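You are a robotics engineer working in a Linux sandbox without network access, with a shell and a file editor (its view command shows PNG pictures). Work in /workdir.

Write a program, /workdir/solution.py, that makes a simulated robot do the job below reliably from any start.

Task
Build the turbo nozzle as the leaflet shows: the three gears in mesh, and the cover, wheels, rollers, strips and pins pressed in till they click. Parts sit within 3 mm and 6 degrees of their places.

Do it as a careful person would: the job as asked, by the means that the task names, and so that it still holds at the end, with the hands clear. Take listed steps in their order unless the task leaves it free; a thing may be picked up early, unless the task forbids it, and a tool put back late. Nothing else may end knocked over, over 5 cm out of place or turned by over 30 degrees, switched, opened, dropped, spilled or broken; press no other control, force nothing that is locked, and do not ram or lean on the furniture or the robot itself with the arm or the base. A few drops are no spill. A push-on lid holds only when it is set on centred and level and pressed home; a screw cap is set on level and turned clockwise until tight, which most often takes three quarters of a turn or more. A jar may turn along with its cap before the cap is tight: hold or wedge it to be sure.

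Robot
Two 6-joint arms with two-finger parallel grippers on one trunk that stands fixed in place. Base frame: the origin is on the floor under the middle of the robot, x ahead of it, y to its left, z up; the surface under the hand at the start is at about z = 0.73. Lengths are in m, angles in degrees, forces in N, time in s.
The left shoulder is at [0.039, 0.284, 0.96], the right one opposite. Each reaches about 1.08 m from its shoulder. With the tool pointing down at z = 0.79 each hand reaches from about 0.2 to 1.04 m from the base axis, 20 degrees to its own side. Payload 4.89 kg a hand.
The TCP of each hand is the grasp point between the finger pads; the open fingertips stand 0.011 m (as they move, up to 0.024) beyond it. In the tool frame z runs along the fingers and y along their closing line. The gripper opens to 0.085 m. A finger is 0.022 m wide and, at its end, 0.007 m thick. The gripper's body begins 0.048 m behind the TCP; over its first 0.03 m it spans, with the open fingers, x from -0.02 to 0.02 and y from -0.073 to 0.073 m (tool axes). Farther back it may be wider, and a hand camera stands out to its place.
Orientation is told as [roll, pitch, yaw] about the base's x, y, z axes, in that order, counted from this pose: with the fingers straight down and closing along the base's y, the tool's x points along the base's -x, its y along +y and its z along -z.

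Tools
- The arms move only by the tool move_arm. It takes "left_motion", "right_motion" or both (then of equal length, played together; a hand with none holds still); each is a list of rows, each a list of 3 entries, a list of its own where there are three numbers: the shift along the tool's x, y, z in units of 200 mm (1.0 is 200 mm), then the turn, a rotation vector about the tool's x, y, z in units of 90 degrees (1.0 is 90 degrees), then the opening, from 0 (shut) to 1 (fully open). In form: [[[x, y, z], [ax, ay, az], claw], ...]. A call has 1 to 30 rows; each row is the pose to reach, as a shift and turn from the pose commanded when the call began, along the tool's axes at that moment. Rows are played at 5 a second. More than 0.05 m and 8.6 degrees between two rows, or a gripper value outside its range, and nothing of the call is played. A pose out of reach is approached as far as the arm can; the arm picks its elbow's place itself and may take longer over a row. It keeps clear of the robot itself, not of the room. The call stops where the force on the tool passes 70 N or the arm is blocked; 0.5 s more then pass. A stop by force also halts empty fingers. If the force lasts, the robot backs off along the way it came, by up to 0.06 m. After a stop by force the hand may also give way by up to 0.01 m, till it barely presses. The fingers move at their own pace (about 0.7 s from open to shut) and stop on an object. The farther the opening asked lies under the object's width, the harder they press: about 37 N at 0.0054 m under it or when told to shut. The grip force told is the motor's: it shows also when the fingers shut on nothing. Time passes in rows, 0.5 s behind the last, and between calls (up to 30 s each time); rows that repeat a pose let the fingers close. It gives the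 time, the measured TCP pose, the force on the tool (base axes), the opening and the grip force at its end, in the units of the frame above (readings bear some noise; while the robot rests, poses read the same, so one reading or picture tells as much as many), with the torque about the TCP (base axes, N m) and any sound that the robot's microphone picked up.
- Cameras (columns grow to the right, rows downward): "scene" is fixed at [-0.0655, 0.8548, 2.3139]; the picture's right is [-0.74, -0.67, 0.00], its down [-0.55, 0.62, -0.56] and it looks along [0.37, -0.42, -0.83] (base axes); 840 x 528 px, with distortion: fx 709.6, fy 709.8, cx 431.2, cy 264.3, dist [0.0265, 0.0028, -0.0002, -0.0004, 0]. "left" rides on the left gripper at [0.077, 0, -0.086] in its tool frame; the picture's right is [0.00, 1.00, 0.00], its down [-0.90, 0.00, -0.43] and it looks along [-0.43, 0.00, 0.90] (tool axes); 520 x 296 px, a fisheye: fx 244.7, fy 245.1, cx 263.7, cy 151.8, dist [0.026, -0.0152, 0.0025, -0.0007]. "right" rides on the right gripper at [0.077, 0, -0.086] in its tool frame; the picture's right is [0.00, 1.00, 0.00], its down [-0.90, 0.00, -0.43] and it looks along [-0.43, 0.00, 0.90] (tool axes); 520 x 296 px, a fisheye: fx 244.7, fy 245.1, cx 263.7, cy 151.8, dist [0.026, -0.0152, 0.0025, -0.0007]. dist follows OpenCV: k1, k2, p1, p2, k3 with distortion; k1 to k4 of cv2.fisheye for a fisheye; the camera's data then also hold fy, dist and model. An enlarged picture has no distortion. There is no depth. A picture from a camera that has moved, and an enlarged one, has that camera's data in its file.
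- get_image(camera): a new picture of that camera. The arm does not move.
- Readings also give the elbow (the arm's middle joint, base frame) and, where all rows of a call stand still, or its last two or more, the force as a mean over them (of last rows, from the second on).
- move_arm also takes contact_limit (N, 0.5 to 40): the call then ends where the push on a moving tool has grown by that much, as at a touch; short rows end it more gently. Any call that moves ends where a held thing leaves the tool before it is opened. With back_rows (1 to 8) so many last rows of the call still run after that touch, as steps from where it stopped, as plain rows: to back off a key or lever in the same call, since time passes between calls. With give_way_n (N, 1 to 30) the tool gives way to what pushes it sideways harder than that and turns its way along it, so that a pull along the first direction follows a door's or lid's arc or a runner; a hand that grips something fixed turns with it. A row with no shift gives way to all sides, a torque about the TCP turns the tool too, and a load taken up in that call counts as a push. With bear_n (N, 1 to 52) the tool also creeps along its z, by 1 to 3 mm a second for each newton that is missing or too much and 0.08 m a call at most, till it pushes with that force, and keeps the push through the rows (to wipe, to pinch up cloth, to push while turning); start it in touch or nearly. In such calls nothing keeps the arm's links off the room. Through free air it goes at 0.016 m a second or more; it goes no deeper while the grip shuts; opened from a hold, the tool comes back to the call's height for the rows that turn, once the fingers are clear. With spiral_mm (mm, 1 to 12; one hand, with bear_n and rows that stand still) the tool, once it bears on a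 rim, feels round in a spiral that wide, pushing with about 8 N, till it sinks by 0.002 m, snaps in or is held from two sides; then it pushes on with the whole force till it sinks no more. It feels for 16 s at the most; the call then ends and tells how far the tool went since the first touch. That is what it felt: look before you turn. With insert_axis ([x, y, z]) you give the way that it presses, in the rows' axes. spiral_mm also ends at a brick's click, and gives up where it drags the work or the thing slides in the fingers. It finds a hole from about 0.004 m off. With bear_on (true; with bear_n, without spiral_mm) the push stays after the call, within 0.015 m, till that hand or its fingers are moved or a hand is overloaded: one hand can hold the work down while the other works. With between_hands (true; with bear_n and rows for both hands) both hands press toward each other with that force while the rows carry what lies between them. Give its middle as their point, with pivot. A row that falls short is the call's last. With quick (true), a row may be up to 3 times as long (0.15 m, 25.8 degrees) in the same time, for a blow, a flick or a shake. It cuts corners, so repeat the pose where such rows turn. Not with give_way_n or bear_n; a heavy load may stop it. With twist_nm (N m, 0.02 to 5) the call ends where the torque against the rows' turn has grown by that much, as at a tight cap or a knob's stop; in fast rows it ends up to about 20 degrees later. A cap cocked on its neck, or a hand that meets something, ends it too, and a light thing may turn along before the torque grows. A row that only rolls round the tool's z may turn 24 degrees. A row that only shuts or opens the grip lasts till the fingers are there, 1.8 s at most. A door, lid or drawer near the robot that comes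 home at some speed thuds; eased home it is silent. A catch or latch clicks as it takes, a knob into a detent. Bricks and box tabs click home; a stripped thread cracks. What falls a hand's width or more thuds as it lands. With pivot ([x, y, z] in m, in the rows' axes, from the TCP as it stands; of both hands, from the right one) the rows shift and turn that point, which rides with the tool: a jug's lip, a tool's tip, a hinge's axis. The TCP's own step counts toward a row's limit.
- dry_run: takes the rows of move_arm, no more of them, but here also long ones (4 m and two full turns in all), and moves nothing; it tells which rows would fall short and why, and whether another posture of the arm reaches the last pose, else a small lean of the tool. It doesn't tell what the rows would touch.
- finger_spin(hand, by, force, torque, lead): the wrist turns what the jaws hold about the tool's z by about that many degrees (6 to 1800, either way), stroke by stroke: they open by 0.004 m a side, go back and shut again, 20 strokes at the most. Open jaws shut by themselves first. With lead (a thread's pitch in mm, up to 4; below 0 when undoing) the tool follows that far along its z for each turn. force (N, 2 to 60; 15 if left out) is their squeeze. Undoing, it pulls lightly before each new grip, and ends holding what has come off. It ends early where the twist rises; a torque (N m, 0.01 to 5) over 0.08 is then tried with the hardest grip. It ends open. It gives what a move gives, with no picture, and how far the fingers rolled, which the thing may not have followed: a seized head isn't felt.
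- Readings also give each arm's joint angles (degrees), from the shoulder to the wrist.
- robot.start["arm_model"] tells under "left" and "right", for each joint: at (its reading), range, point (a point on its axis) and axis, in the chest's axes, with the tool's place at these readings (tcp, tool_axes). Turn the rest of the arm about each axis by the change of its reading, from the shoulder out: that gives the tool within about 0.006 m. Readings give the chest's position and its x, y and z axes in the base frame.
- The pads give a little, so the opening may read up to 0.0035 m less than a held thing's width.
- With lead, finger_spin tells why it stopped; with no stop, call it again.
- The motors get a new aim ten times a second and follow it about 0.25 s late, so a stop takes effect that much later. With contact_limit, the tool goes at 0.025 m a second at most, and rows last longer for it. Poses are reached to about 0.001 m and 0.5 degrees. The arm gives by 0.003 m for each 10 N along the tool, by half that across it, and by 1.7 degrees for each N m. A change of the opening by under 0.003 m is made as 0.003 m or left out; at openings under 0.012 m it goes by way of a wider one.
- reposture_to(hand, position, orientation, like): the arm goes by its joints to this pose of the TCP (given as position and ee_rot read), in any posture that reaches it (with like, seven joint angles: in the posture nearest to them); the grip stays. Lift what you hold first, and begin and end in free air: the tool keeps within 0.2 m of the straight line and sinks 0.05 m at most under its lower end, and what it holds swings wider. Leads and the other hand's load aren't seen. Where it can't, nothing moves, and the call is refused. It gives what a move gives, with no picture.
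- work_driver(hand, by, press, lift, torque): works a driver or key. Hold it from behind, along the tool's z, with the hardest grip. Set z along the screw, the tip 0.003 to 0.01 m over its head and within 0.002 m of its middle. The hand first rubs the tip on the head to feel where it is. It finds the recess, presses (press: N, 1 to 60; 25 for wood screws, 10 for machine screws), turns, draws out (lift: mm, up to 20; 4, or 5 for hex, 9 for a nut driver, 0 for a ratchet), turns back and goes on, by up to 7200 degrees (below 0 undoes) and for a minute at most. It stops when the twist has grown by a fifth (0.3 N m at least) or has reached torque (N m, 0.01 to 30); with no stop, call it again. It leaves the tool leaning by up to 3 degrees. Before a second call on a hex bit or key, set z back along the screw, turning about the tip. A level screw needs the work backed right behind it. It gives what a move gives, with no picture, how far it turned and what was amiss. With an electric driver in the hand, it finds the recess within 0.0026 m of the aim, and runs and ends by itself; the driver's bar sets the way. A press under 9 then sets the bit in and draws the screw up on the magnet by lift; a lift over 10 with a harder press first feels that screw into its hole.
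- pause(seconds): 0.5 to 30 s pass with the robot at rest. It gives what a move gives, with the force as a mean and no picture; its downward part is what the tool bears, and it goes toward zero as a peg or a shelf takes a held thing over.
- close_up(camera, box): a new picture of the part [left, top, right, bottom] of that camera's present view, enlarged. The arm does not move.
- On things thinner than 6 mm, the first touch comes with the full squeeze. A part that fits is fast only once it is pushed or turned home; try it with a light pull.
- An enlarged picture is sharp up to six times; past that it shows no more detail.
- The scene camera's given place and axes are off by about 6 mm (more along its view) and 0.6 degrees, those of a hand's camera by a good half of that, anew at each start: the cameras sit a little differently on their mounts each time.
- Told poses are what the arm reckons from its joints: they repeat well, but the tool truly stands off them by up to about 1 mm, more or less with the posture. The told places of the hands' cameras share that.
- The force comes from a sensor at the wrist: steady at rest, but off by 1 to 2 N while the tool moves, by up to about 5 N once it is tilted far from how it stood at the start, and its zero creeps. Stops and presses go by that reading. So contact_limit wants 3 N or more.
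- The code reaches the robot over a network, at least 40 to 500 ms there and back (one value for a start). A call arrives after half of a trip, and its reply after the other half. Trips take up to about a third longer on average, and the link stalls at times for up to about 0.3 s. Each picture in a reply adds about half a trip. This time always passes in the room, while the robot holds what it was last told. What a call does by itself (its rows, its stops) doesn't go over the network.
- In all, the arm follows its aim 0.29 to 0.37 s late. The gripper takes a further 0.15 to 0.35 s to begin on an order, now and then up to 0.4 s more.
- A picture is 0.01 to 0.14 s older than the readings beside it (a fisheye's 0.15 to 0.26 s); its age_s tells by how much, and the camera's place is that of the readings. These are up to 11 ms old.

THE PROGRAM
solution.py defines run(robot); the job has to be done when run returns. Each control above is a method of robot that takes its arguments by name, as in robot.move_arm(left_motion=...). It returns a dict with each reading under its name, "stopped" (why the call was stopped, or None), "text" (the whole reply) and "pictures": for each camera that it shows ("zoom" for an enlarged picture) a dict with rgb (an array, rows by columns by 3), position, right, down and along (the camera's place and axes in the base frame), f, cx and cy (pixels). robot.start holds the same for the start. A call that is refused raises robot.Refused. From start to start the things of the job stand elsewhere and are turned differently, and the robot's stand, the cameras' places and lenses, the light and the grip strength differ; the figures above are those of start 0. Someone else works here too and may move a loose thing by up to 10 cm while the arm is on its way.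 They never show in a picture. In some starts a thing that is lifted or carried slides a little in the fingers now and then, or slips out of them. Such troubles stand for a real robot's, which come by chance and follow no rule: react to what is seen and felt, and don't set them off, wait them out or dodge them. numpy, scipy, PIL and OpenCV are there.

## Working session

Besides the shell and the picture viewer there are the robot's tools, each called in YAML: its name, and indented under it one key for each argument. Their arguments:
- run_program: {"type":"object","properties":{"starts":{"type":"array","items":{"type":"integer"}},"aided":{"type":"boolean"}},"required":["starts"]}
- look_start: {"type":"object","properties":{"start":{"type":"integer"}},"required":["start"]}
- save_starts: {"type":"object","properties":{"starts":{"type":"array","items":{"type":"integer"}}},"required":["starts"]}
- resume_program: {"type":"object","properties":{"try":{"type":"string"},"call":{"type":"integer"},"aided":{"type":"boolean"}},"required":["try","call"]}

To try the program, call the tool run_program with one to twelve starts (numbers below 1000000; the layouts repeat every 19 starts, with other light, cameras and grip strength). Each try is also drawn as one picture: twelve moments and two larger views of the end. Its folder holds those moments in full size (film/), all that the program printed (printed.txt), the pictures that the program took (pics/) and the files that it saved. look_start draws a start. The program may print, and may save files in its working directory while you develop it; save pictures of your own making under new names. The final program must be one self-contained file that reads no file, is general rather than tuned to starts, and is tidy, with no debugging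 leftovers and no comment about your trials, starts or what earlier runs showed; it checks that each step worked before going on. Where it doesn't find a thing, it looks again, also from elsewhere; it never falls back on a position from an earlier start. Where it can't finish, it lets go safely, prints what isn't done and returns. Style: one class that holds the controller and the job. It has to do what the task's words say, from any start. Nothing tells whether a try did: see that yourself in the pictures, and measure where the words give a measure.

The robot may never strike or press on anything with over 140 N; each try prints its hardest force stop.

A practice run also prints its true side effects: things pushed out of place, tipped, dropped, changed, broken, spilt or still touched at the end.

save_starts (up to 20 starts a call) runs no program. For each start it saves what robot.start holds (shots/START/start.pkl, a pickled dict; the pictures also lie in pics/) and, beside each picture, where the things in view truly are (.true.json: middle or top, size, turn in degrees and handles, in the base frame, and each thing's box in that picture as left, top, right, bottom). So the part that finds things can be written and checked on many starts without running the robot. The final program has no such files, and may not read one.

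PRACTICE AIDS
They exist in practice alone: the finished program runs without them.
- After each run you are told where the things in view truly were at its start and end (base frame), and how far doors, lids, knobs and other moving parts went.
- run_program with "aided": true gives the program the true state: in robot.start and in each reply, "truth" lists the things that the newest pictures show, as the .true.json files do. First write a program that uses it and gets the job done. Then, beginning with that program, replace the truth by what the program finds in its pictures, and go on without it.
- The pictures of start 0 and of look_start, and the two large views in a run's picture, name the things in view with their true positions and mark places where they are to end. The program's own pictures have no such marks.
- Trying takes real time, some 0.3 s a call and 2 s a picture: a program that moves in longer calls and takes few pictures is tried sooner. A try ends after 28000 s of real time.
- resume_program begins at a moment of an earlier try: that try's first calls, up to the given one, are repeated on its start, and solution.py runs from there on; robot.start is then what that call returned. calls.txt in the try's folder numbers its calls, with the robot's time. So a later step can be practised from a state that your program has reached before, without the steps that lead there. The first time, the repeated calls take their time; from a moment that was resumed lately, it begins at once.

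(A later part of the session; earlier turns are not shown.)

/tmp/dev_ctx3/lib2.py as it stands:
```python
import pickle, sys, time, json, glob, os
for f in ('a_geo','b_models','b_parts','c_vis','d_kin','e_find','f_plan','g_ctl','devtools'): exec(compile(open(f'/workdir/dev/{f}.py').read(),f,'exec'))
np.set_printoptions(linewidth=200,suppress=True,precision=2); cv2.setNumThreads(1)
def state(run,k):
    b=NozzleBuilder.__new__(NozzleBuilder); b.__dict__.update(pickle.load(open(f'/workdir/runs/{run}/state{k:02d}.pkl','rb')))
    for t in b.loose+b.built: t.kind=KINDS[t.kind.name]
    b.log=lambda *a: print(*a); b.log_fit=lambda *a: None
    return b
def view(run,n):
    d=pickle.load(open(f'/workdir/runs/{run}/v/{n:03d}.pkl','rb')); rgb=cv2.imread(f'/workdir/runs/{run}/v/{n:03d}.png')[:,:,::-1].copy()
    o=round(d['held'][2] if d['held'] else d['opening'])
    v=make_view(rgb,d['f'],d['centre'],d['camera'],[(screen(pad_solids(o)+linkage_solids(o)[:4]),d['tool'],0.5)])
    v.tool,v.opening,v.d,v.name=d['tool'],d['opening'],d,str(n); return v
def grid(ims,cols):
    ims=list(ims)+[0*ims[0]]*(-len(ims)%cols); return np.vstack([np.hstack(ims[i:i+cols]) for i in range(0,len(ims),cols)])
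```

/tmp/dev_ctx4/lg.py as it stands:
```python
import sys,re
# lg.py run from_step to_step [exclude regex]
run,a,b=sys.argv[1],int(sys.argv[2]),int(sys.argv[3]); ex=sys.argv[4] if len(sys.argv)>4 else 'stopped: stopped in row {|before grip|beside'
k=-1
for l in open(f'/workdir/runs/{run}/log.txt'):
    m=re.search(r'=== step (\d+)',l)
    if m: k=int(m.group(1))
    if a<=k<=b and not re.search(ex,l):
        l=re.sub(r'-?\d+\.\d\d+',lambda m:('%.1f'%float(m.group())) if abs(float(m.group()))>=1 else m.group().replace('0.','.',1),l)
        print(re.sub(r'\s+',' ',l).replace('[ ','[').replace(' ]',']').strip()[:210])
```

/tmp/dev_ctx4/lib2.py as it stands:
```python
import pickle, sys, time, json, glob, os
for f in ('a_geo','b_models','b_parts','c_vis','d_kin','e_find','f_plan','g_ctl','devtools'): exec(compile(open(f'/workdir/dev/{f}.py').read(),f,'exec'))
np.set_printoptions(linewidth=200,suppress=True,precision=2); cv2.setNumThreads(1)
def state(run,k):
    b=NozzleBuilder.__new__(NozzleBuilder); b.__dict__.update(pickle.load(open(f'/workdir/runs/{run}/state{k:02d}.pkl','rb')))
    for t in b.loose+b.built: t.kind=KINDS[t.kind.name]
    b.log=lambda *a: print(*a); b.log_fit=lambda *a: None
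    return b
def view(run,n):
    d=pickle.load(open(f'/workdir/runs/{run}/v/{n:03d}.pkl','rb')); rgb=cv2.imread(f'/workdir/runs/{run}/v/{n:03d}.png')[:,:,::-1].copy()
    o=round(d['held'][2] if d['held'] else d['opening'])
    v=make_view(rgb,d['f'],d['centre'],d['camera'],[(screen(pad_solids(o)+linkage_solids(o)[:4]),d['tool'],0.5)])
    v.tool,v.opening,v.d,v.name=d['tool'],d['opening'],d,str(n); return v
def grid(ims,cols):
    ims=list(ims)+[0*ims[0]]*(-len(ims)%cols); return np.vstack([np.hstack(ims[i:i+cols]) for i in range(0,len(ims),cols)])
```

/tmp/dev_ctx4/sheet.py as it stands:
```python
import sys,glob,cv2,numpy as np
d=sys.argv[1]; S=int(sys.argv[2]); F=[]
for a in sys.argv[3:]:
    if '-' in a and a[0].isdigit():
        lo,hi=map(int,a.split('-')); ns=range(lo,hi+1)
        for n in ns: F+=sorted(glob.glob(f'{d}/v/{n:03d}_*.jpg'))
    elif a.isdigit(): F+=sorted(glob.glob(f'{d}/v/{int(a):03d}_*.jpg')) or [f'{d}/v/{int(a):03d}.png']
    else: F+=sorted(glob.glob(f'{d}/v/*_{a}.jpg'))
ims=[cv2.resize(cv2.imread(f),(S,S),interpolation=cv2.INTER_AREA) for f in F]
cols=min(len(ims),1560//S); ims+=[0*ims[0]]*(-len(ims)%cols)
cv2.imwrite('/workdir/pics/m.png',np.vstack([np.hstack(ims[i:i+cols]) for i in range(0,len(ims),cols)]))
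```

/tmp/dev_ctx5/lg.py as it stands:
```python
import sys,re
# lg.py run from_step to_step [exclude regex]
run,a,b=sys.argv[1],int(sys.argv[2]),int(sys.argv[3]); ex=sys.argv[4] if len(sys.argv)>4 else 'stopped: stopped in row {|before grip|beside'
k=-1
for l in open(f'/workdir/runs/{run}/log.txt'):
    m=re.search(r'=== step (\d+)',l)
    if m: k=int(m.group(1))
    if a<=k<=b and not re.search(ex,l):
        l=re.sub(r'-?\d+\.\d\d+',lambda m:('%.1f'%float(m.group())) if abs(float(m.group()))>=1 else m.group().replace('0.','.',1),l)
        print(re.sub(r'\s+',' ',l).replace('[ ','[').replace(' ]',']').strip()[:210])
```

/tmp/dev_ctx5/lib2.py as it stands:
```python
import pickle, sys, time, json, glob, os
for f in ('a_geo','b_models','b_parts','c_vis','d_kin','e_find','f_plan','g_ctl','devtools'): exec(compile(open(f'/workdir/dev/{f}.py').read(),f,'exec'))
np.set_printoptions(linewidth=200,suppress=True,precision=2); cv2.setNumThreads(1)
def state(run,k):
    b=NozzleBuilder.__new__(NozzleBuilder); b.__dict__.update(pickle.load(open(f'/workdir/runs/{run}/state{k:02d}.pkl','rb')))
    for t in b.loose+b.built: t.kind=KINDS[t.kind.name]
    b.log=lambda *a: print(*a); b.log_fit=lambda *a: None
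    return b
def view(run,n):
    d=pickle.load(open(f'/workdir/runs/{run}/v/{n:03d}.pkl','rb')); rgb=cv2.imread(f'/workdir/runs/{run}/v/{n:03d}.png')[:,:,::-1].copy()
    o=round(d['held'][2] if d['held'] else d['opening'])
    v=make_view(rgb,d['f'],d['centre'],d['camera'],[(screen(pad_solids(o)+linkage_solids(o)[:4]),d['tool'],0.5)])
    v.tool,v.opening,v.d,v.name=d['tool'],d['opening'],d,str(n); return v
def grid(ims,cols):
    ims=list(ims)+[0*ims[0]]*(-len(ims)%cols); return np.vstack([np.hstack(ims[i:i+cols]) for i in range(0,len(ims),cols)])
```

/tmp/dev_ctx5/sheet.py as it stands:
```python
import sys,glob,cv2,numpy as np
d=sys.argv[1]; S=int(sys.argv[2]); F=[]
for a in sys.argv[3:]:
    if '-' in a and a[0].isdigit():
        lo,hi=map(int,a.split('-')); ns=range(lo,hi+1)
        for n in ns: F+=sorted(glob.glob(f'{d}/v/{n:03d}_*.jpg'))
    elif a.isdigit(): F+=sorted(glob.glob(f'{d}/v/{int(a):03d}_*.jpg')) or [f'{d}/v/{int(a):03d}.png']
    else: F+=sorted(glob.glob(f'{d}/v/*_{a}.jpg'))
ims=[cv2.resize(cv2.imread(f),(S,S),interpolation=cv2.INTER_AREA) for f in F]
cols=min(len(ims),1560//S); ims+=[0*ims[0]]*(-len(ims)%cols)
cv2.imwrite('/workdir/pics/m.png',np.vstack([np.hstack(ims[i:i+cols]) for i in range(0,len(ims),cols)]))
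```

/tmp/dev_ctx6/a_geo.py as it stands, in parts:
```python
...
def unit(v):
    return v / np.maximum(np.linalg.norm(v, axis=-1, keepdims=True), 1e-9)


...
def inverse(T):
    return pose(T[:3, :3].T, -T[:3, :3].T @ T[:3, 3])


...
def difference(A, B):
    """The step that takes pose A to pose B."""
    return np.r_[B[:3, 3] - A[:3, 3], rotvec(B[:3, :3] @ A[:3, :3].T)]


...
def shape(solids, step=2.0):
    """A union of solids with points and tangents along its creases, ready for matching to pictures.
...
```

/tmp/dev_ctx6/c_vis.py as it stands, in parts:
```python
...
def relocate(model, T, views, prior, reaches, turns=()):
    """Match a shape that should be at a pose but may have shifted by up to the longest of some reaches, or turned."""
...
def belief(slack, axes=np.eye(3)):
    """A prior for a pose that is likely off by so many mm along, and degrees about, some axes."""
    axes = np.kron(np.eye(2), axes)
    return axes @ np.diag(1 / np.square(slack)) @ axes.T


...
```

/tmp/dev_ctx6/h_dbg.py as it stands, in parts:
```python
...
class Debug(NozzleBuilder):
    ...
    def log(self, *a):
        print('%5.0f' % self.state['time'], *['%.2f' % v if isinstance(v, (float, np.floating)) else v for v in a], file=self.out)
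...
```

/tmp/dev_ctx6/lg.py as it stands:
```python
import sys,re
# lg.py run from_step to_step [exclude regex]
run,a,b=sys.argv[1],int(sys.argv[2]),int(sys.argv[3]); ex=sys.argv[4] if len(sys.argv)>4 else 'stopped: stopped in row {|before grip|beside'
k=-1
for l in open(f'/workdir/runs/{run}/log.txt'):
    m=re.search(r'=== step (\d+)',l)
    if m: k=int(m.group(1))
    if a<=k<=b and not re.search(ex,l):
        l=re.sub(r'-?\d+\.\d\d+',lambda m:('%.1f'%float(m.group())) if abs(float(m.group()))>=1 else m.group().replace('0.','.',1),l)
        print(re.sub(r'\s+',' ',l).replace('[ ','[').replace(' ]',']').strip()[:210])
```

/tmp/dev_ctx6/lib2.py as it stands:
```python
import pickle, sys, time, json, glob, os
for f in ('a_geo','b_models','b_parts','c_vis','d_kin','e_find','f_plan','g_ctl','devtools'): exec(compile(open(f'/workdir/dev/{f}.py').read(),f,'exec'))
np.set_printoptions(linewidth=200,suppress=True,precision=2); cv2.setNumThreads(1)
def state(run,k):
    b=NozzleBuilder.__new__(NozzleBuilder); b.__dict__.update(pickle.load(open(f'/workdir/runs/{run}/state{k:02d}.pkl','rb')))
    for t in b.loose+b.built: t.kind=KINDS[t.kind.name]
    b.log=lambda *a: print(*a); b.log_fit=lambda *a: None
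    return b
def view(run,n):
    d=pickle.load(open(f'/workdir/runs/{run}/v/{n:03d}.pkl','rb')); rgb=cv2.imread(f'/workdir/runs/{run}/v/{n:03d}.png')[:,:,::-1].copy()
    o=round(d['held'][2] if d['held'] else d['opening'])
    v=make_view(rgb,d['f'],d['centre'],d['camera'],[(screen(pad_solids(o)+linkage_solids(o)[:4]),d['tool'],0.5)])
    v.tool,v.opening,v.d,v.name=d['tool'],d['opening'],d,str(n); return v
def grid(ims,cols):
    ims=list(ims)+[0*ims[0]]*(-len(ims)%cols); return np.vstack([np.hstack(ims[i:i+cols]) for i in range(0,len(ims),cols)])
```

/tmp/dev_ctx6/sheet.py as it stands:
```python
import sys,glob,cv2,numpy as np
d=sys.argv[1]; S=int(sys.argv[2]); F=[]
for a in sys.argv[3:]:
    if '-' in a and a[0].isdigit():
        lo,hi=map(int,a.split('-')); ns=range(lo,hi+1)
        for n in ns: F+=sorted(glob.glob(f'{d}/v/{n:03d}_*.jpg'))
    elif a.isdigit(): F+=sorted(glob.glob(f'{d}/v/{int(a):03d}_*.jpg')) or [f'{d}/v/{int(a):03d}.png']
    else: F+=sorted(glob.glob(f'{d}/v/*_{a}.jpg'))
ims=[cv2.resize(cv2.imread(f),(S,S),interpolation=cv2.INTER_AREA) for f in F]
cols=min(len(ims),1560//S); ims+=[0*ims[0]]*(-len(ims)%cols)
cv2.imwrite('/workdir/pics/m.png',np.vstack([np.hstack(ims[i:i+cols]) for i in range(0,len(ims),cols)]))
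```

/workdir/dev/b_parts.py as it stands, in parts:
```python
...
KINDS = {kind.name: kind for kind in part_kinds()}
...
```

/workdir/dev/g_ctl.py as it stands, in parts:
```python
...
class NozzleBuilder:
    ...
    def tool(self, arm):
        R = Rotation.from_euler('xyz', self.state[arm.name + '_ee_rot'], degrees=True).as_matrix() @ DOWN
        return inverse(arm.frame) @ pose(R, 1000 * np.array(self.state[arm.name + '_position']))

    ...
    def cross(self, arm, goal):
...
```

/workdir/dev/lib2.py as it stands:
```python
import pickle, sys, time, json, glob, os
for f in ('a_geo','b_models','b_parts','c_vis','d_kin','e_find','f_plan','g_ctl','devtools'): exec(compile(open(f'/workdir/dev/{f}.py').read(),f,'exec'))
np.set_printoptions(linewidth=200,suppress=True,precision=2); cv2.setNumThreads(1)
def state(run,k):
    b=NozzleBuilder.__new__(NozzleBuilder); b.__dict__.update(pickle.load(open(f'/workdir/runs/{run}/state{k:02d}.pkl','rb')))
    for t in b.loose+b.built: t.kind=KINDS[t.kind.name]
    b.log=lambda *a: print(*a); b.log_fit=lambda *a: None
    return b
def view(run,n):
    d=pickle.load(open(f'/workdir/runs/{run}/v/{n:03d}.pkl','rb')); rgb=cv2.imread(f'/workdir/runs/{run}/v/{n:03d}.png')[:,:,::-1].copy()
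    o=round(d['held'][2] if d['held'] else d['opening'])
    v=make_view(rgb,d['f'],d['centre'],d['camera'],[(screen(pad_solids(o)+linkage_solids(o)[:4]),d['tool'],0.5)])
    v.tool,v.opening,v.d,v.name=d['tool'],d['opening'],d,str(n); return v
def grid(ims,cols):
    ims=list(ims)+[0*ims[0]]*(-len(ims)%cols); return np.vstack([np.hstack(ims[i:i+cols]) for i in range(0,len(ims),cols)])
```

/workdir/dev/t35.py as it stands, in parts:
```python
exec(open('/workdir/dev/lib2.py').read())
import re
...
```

View /workdir/pics/m.png

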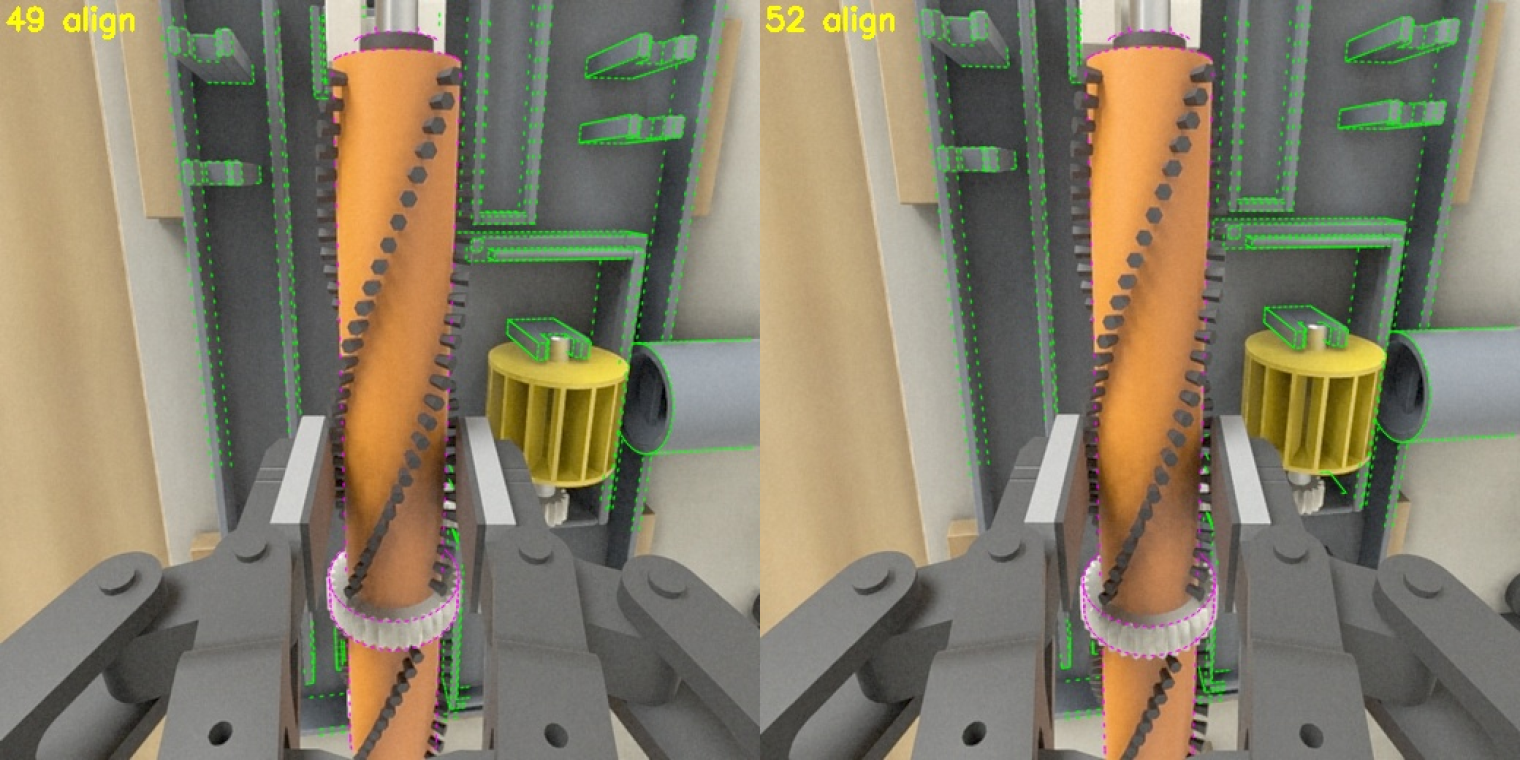

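```bash
cd /workdir; export OMP_NUM_THREADS=1 OPENBLAS_NUM_THREADS=1; cat > dev/t38.py <<'E'
exec(open('/workdir/dev/lib2.py').read())
def warp(v,ref,tool):
    R=(inverse(v.tool)@v.camera)[:3,:3].T@(inverse(ref.tool)@ref.camera)[:3,:3]
    K=lambda w:np.array([[w.f,0,w.centre[0]],[0,w.f,w.centre[1]],[0,0,1]])
    return cv2.warpPerspective(v.rgb[:,:,::-1],K(v)@R@np.linalg.inv(K(ref)),ref.rgb.shape[1::-1],flags=cv2.INTER_LINEAR|cv2.WARP_INVERSE_MAP)
ims=[]
for run,ns in (('027_start101',(48,49,50,51,52)),('027_start165',(48,49,50,51,52))):
    ref=view(run,49)
    for n in ns:
        v=view(run,n); im=cv2.resize(warp(v,ref,None),(800,800))[:,330:490].copy()
        for y in range(0,800,50): cv2.line(im,(0,y),(25,y),(0,255,0),1)
        cv2.putText(im,str(n),(100,790),0,0.6,(0,255,255),2); ims.append(im)
cv2.imwrite('pics/m.png',np.hstack(ims))
E
python3 dev/t38.py
```

```text
(no output)
```

View /workdir/pics/m.png

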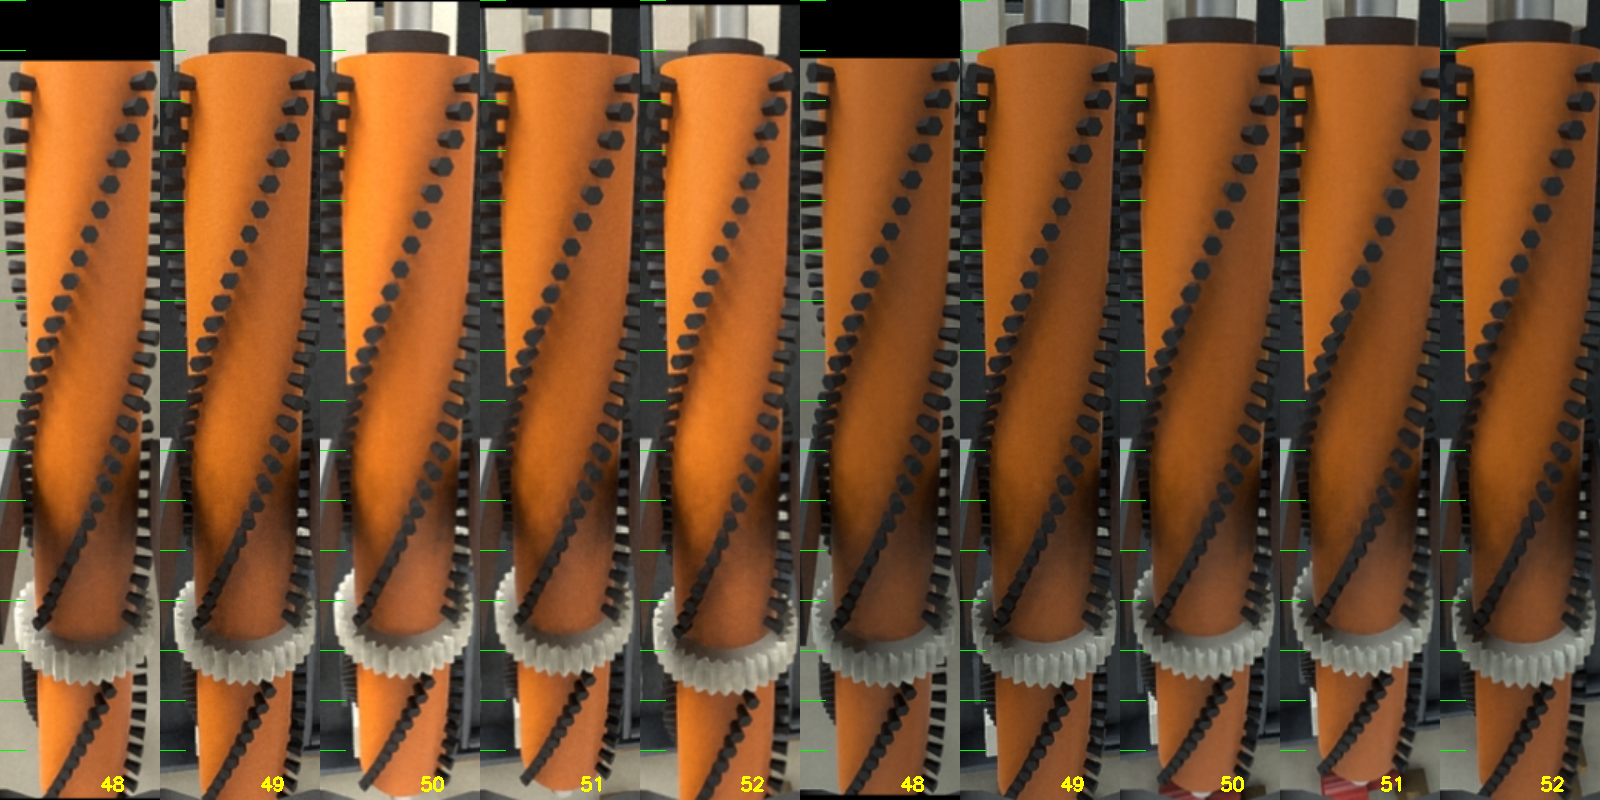

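```bash
cd /workdir; python3 dev/lg.py 027_start176 13 15 'stopped|push|eased|lifted|in hand|touch|felt' | cut -c1-170; python3 dev/sheet.py runs/027_start176 520 143 145 146 147 157 158
```

```text
719 === step 13 lock pin call 370 real 1965 cpu 120
727 inspect lock pin -> lock pin [74.3 -240.9 8.2] [.06 -0. 1.] 1.1 .75 .79 .46 pic 126
727 plan right VIA c1.7 w18 15/ 0> 15/ 0 open 30 25 to [170. -313. 7.8] tip [0. 1.3 4.0] pic 126
736 before grip [-.41 .41 -.11 -0.1 .03 .18] .81 147
740 gripped 17.6 17.7 29.6 [.19 -1.4 -.48] [-.09 .12 -.09 -.09 .33 .11]
760 inspect lock pin -> lock pin [170.1 -313.4 8.4] [-.26 0. .97] 1.2 .79 .76 .65 pic 131
760 plan right final c11.4 w18 60/ 0>-30/ 0 open 30 22 to [0. 122. 29.9] tip [0. -.83 -3.4] pic 131
769 before grip [-.65 .16 -.51 -.29 0. .14] .80 155
774 gripped 17.6 17.7 29.6 [-.17 -1.6 -.98] [.37 .12 .36 -.08 .25 .24]
785 housing here [1.3 .44 .19 -.03 .01 -.12] .57 562
793 heard: snap
797 housing here [1.2 .19 .06 -.05 .01 -.14] .59 403
797 seated [-.05 .44 1.5 -.02 .39 0.] .73 126 off 1.6 clicked pic 135
797 === step 14 lock pin call 407 real 2206 cpu 129
804 inspect lock pin -> lock pin [-99.8 -191.7 -4.9] [-0. -1. -.01] 1.2 .79 .78 -.96 pic 137
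804 plan right VIA c7.0 w18 -45/ 0> 45/ 0 open 30 25 to [-150. -127. -4.2] tip [0. -.99 -.24] pic 137
812 before grip [-.41 -.09 1.7 .27 .05 -.01] .80 152
817 gripped 17.6 17.9 29.3 [-.98 -.94 -.36] [-.43 -.06 -.16 -.11 -.25 -.23]
841 inspect lock pin -> lock pin [-149.8 -127.0 -3.4] [-.29 -0. .96] 1.2 .82 .80 .83 pic 142
841 plan right final c7.2 w18 -53/ 0> 38/ 0 open 30 25 to [0. -122. 29.9] tip [0. .08 -.64] pic 142
851 before grip [-.48 .91 .13 -.13 0. -0.2] .82 106
855 gripped 17.6 17.7 30.0 [-.13 .08 -.33] [.14 .25 -.25 .02 .06 0.]
867 housing here [.53 .69 .09 -0. 0. -.17] .53 166
899 housing here [-1.7 1.8 .07 -.01 .01 -.54] .57 165
914 housing here [-1.8 .82 .11 -.01 .01 -.53] .54 182
935 housing here [-1.7 .83 .46 -.03 0. -.53] .50 191
955 housing here [-1.5 .69 .36 -.02 .01 -.57] .53 190
978 housing here [-1.3 1.6 .39 -.03 .01 -.63] .59 190
992 housing here [-1.4 .95 0.2 -.02 .01 -.62] .55 192
1018 LAY ASIDE [-150.0 -157.0 -3.9]
1042 inspect lock pin -> lock pin [-149.3 -157.9 -3.9] [.03 -0. 1.] 1.2 .81 .79 .30 pic 154
1042 plan right final c8.2 w18 -38/ 0> 52/ 0 open 30 25 to [0. -122. 29.9] tip [0. 1.3 2.2] pic 154
1051 before grip [-.37 .69 .54 0.2 -0. -0.2] .84 137
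1056 gripped 17.6 17.7 29.8 [.29 -1.1 -.61] [-.35 .07 -.05 0.2 -.01 .03]
1067 housing here [-1.3 -.21 .26 -.02 0. -.52] .49 283
1074 heard: snap
1078 housing here [-1.1 -.24 .44 -.01 0. -.51] .52 314
1078 seated [-.04 -.12 1.7 -.44 .13 .01] .79 137 off 1.8 clicked pic 158
1078 === step 15 None call 527 real 3587 cpu 142
```

View /workdir/pics/m.png

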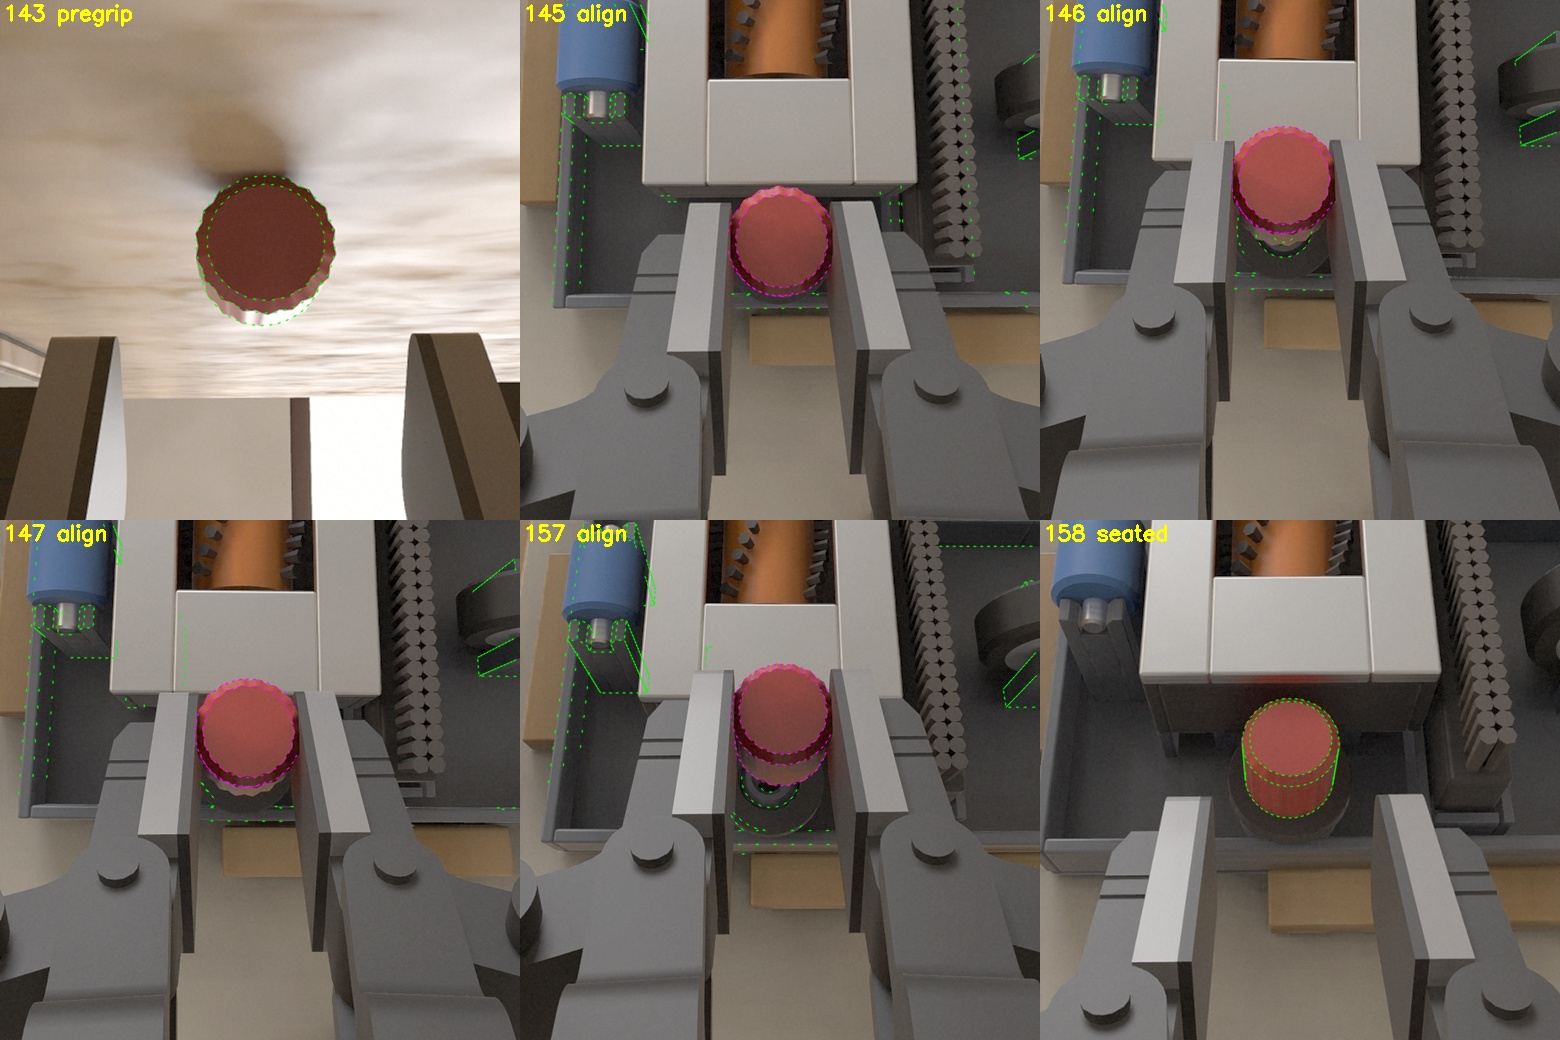

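```bash
cd /workdir; export OMP_NUM_THREADS=1 OPENBLAS_NUM_THREADS=1; cat > dev/t39.py <<'E'
exec(open('/workdir/dev/lib2.py').read())
import re
cases=[]
for f in sorted(glob.glob('runs/027*/log.txt')+glob.glob('runs/020*/log.txt')):
    L=open(f).read().split('\n'); run=f.split('/')[1]
    for i,l in enumerate(L):
        if 'lifted' in l:
            h=[x for x in L[i+1:i+3] if 'in hand' in x]
            if h: cases.append((run,int(h[0].split()[-1])))
for run,n in cases:
    v=view(run,n); name,grip,w=v.d['held']; K=KINDS[name]
    closing=v.tool[:3,1]; across=unit(np.cross(closing,Z)); axes=np.c_[across,closing,np.cross(across,closing)]; E=v.tool@inverse(grip)
    a=relocate(K.model,E,[v],belief((0.6,0.4,1.5,1,1.5,1),axes),(1.5,))
    b=relocate(K.model,E,[v],belief((1.5,0.4,4,1,8,1),axes),(4,12),[t*closing for t in (-28,-14,-6,6,14,28)])
    d=lambda f:(np.kron(np.eye(2),axes).T@difference(E,f.T))[[0,2,4]]
    print(run,n,name,d(a),'%.2f %.2f'%(a.share,a.even_share),d(b),'%.2f %.2f'%(b.share,b.even_share))
E
python3 dev/t39.py
```

```text
020_start50 61 cover [1.32 5.57 0.07] 0.53 0.50 [ -0.41   2.52 -12.75] 0.64 0.54
020_start50 62 cover [ 0.1   0.31 -0.06] 0.67 0.58 [ 0.1   0.32 -0.06] 0.67 0.58
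020_start50 63 cover [ 0.07  0.27 -0.01] 0.67 0.56 [ 0.08  0.27 -0.  ] 0.67 0.56
020_start50 64 cover [-0.29  0.65  0.13] 0.65 0.56 [-0.29  0.67  0.14] 0.65 0.56
020_start50 65 cover [ 0.29 -0.23 -0.04] 0.59 0.51 [ 2.64  4.89 11.21] 0.77 0.77
020_start51 38 idler gear [-0.05 -0.65  0.  ] 0.82 0.81 [0.9  1.38 0.02] 0.83 0.83
020_start51 39 idler gear [ 1.5   6.09 -0.  ] 0.89 0.90 [-1.07 -3.87  0.01] 0.80 0.77
020_start51 40 idler gear [-0.09  0.68 -0.  ] 0.81 0.82 [ 0.15  6.56 -0.09] 0.92 0.92
020_start51 41 idler gear [0.84 4.69 0.  ] 0.91 0.91 [0.76 4.81 0.01] 0.91 0.91
020_start51 42 idler gear [ 0.3   2.29 -0.  ] 0.82 0.84 [ 0.05  2.61 -0.01] 0.82 0.84
020_start51 43 idler gear [-0.13 -0.12  0.  ] 0.75 0.76 [-1.41 -4.86  0.15] 0.87 0.83
020_start51 44 idler gear [-0.92 -4.5  -0.  ] 0.78 0.77 [-0.85 -4.67 -0.05] 0.79 0.78
020_start54 50 brush roll [-0.15  0.24  2.59] 0.50 0.48 [-0.27  0.51  2.89] 0.51 0.48
020_start54 51 brush roll [-0.07 -0.49  0.07] 0.48 0.49 [-0.31  0.78  3.53] 0.53 0.50
020_start54 52 brush roll [ 0.06 -0.41 -0.02] 0.43 0.44 [-1.95 -4.97  4.57] 0.51 0.51
020_start54 53 brush roll [ 0.01 -0.34  0.03] 0.47 0.49 [ 0.42 -0.82 -0.13] 0.48 0.50
020_start54 54 brush roll [-0.09 -0.39 -0.17] 0.47 0.49 [-0.17 -0.33 -0.18] 0.47 0.48
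020_start54 55 brush roll [-0.03 -0.36 -0.37] 0.43 0.45 [ 1.41  1.68 10.03] 0.57 0.54
020_start54 70 cover [-0.72  0.12 -0.63] 0.83 0.83 [-0.8   0.25 -0.53] 0.83 0.83
020_start54 71 cover [ 0.29 -0.19 -0.33] 0.86 0.85 [ 0.3  -0.22 -0.35] 0.86 0.85
020_start54 72 cover [ 0.28 -0.43 -0.4 ] 0.83 0.81 [ 0.3  -0.47 -0.43] 0.83 0.81
020_start54 73 cover [-0.25  0.51  0.36] 0.75 0.77 [-0.35  0.68  0.49] 0.76 0.78
020_start54 74 cover [ 0.13 -0.08 -0.4 ] 0.77 0.78 [0.81 0.47 1.44] 0.79 0.80
020_start54 75 cover [0.5  4.24 0.8 ] 0.53 0.51 [-1.67  5.96 -8.37] 0.61 0.57
020_start55 50 brush roll [ 0.01 -0.63  2.99] 0.65 0.67 [ 0.1  -0.57  3.38] 0.66 0.68
020_start55 51 brush roll [ 0.08 -0.11  2.14] 0.63 0.65 [ 0.1  -0.07  2.21] 0.63 0.65
020_start55 52 brush roll [-0.09  0.46 -1.94] 0.63 0.65 [-0.13  0.42 -2.09] 0.63 0.65
027_start101 50 brush roll [-0.48 -0.87  1.08] 0.55 0.57 [ 0.31 -0.2   4.7 ] 0.63 0.65
027_start101 51 brush roll [ 0.13 -0.46  0.85] 0.54 0.57 [0.7  0.62 4.61] 0.63 0.65
027_start101 52 brush roll [ 0.66  2.31 -3.46] 0.59 0.58 [ 0.42  2.79 -4.87] 0.58 0.56
027_start132 81 bristle strip [ 0.1  -0.36 -0.4 ] 0.67 0.59 [ -5.02  -3.14 -24.39] 0.62 0.71
027_start132 82 bristle strip [ 0.04 -0.27  0.4 ] 0.68 0.59 [ -5.62  -2.8  -24.23] 0.62 0.70
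027_start151 64 cover [ 0.19 -0.05 -0.07] 0.84 0.84 [ 0.21 -0.08 -0.09] 0.84 0.84
027_start165 50 brush roll [-0.31 -0.22  2.38] 0.55 0.57 [-0.19  0.7   4.75] 0.63 0.65
027_start165 51 brush roll [0.08 0.6  4.  ] 0.60 0.62 [0.13 1.19 4.41] 0.62 0.63
027_start165 52 brush roll [ 0.1   1.1  -3.94] 0.63 0.64 [ 0.06  1.07 -4.45] 0.63 0.65
027_start176 146 lock pin [ 0.7   2.65 -0.76] 0.79 0.79 [ 0.82  3.36 -1.25] 0.81 0.81
027_start176 147 lock pin [ 0.18  1.07 -0.24] 0.81 0.81 [ 0.23  1.33 -0.43] 0.82 0.82
027_start176 148 lock pin [-0.09  0.17 -0.18] 0.82 0.81 [ 0.83  1.51 -5.77] 0.84 0.84
027_start176 149 lock pin [-0.   -0.15 -0.04] 0.79 0.79 [ 1.02  1.27 -6.23] 0.82 0.82
027_start176 150 lock pin [-0.36 -0.04 -0.15] 0.79 0.78 [ 0.8   1.55 -7.27] 0.83 0.83
027_start176 151 lock pin [0.38 0.12 0.11] 0.80 0.80 [ 1.41  1.76 -6.31] 0.83 0.83
027_start176 152 lock pin [-0.17  0.08 -0.08] 0.76 0.76 [-1.23  0.75 -4.72] 0.78 0.79
```

```bash
cd /workdir; ls dev | head -80; wc -l dev/a_geo.py dev/b_models.py dev/b_parts.py dev/c_vis.py dev/d_kin.py dev/e_find.py dev/f_plan.py dev/g_ctl.py dev/h_dbg.py; cat dev/build.py; cat dev/ed.py
```

```text
a_geo.py
b_models.py
b_parts.py
base.py
bias.py
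build.py
c_vis.py
cal.pkl
cal.py
claim
collect.py
collect2.py
d_kin.py
devctl.py
devtools.py
e_find.py
ed.py
ends.pkl
f_plan.py
fixL.pkl
g_ctl.py
h.pkl
h_dbg.py
hmodel.py
id_a.pkl
id_b.pkl
lg.py
lib.py
lib2.py
mont.py
pfit.py
pmodel.py
sheet.py
st.py
sv_0.pkl
sv_1.pkl
t1.py
t10.py
t11.py
t12.py
t13.py
t14.py
t15.py
t16.py
t17.py
t18.py
t19.py
t2.py
t20.py
t21.py
t22.py
t23.py
t24.py
t25.py
t26.py
t27.py
t28.py
t29.py
t3.py
t30.py
t31.py
t32.py
t33.py
t34.py
t35.py
t36.py
t37.py
t38.py
t39.py
t4.py
t5.py
t6.py
t7.py
t8.py
t9.py
tri.py
truth.json
x1.py
x2.py
x3.py
   196 dev/a_geo.py
   110 dev/b_models.py
    87 dev/b_parts.py
   203 dev/c_vis.py
    56 dev/d_kin.py
   317 dev/e_find.py
   253 dev/f_plan.py
   663 dev/g_ctl.py
    66 dev/h_dbg.py
  1951 total
import sys,re
final='final' in sys.argv
src=''.join(open(f'/workdir/dev/{f}.py').read() for f in ('a_geo','b_models','b_parts','c_vis','d_kin','e_find','f_plan','g_ctl'))
if final:
    src=''.join(l for l in src.splitlines(True) if not l.rstrip().endswith('#dbg'))
else:
    res=[a for a in sys.argv[1:] if a.endswith('.pkl')]
    src+=f'\n\nRESUME = {res[0] if res else None!r}\n'+open('/workdir/dev/h_dbg.py').read()
    for a in sys.argv[1:]:
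        if a.endswith('.py'): src+='\n\n'+open(a).read()
compile(src,'s','exec'); open('/workdir/solution.py','w').write(src); print(len(src.splitlines()),'lines')
def subf(f,a,b):
    f='/workdir/dev/'+f+'.py'; s=open(f).read(); assert a in s,(f,a); open(f,'w').write(s.replace(a,b,1))
def cutf(f,a,b,new):
    f='/workdir/dev/'+f+'.py'; s=open(f).read(); i=s.index(a); j=s.index(b,i); open(f,'w').write(s[:i]+new+s[j:])
```

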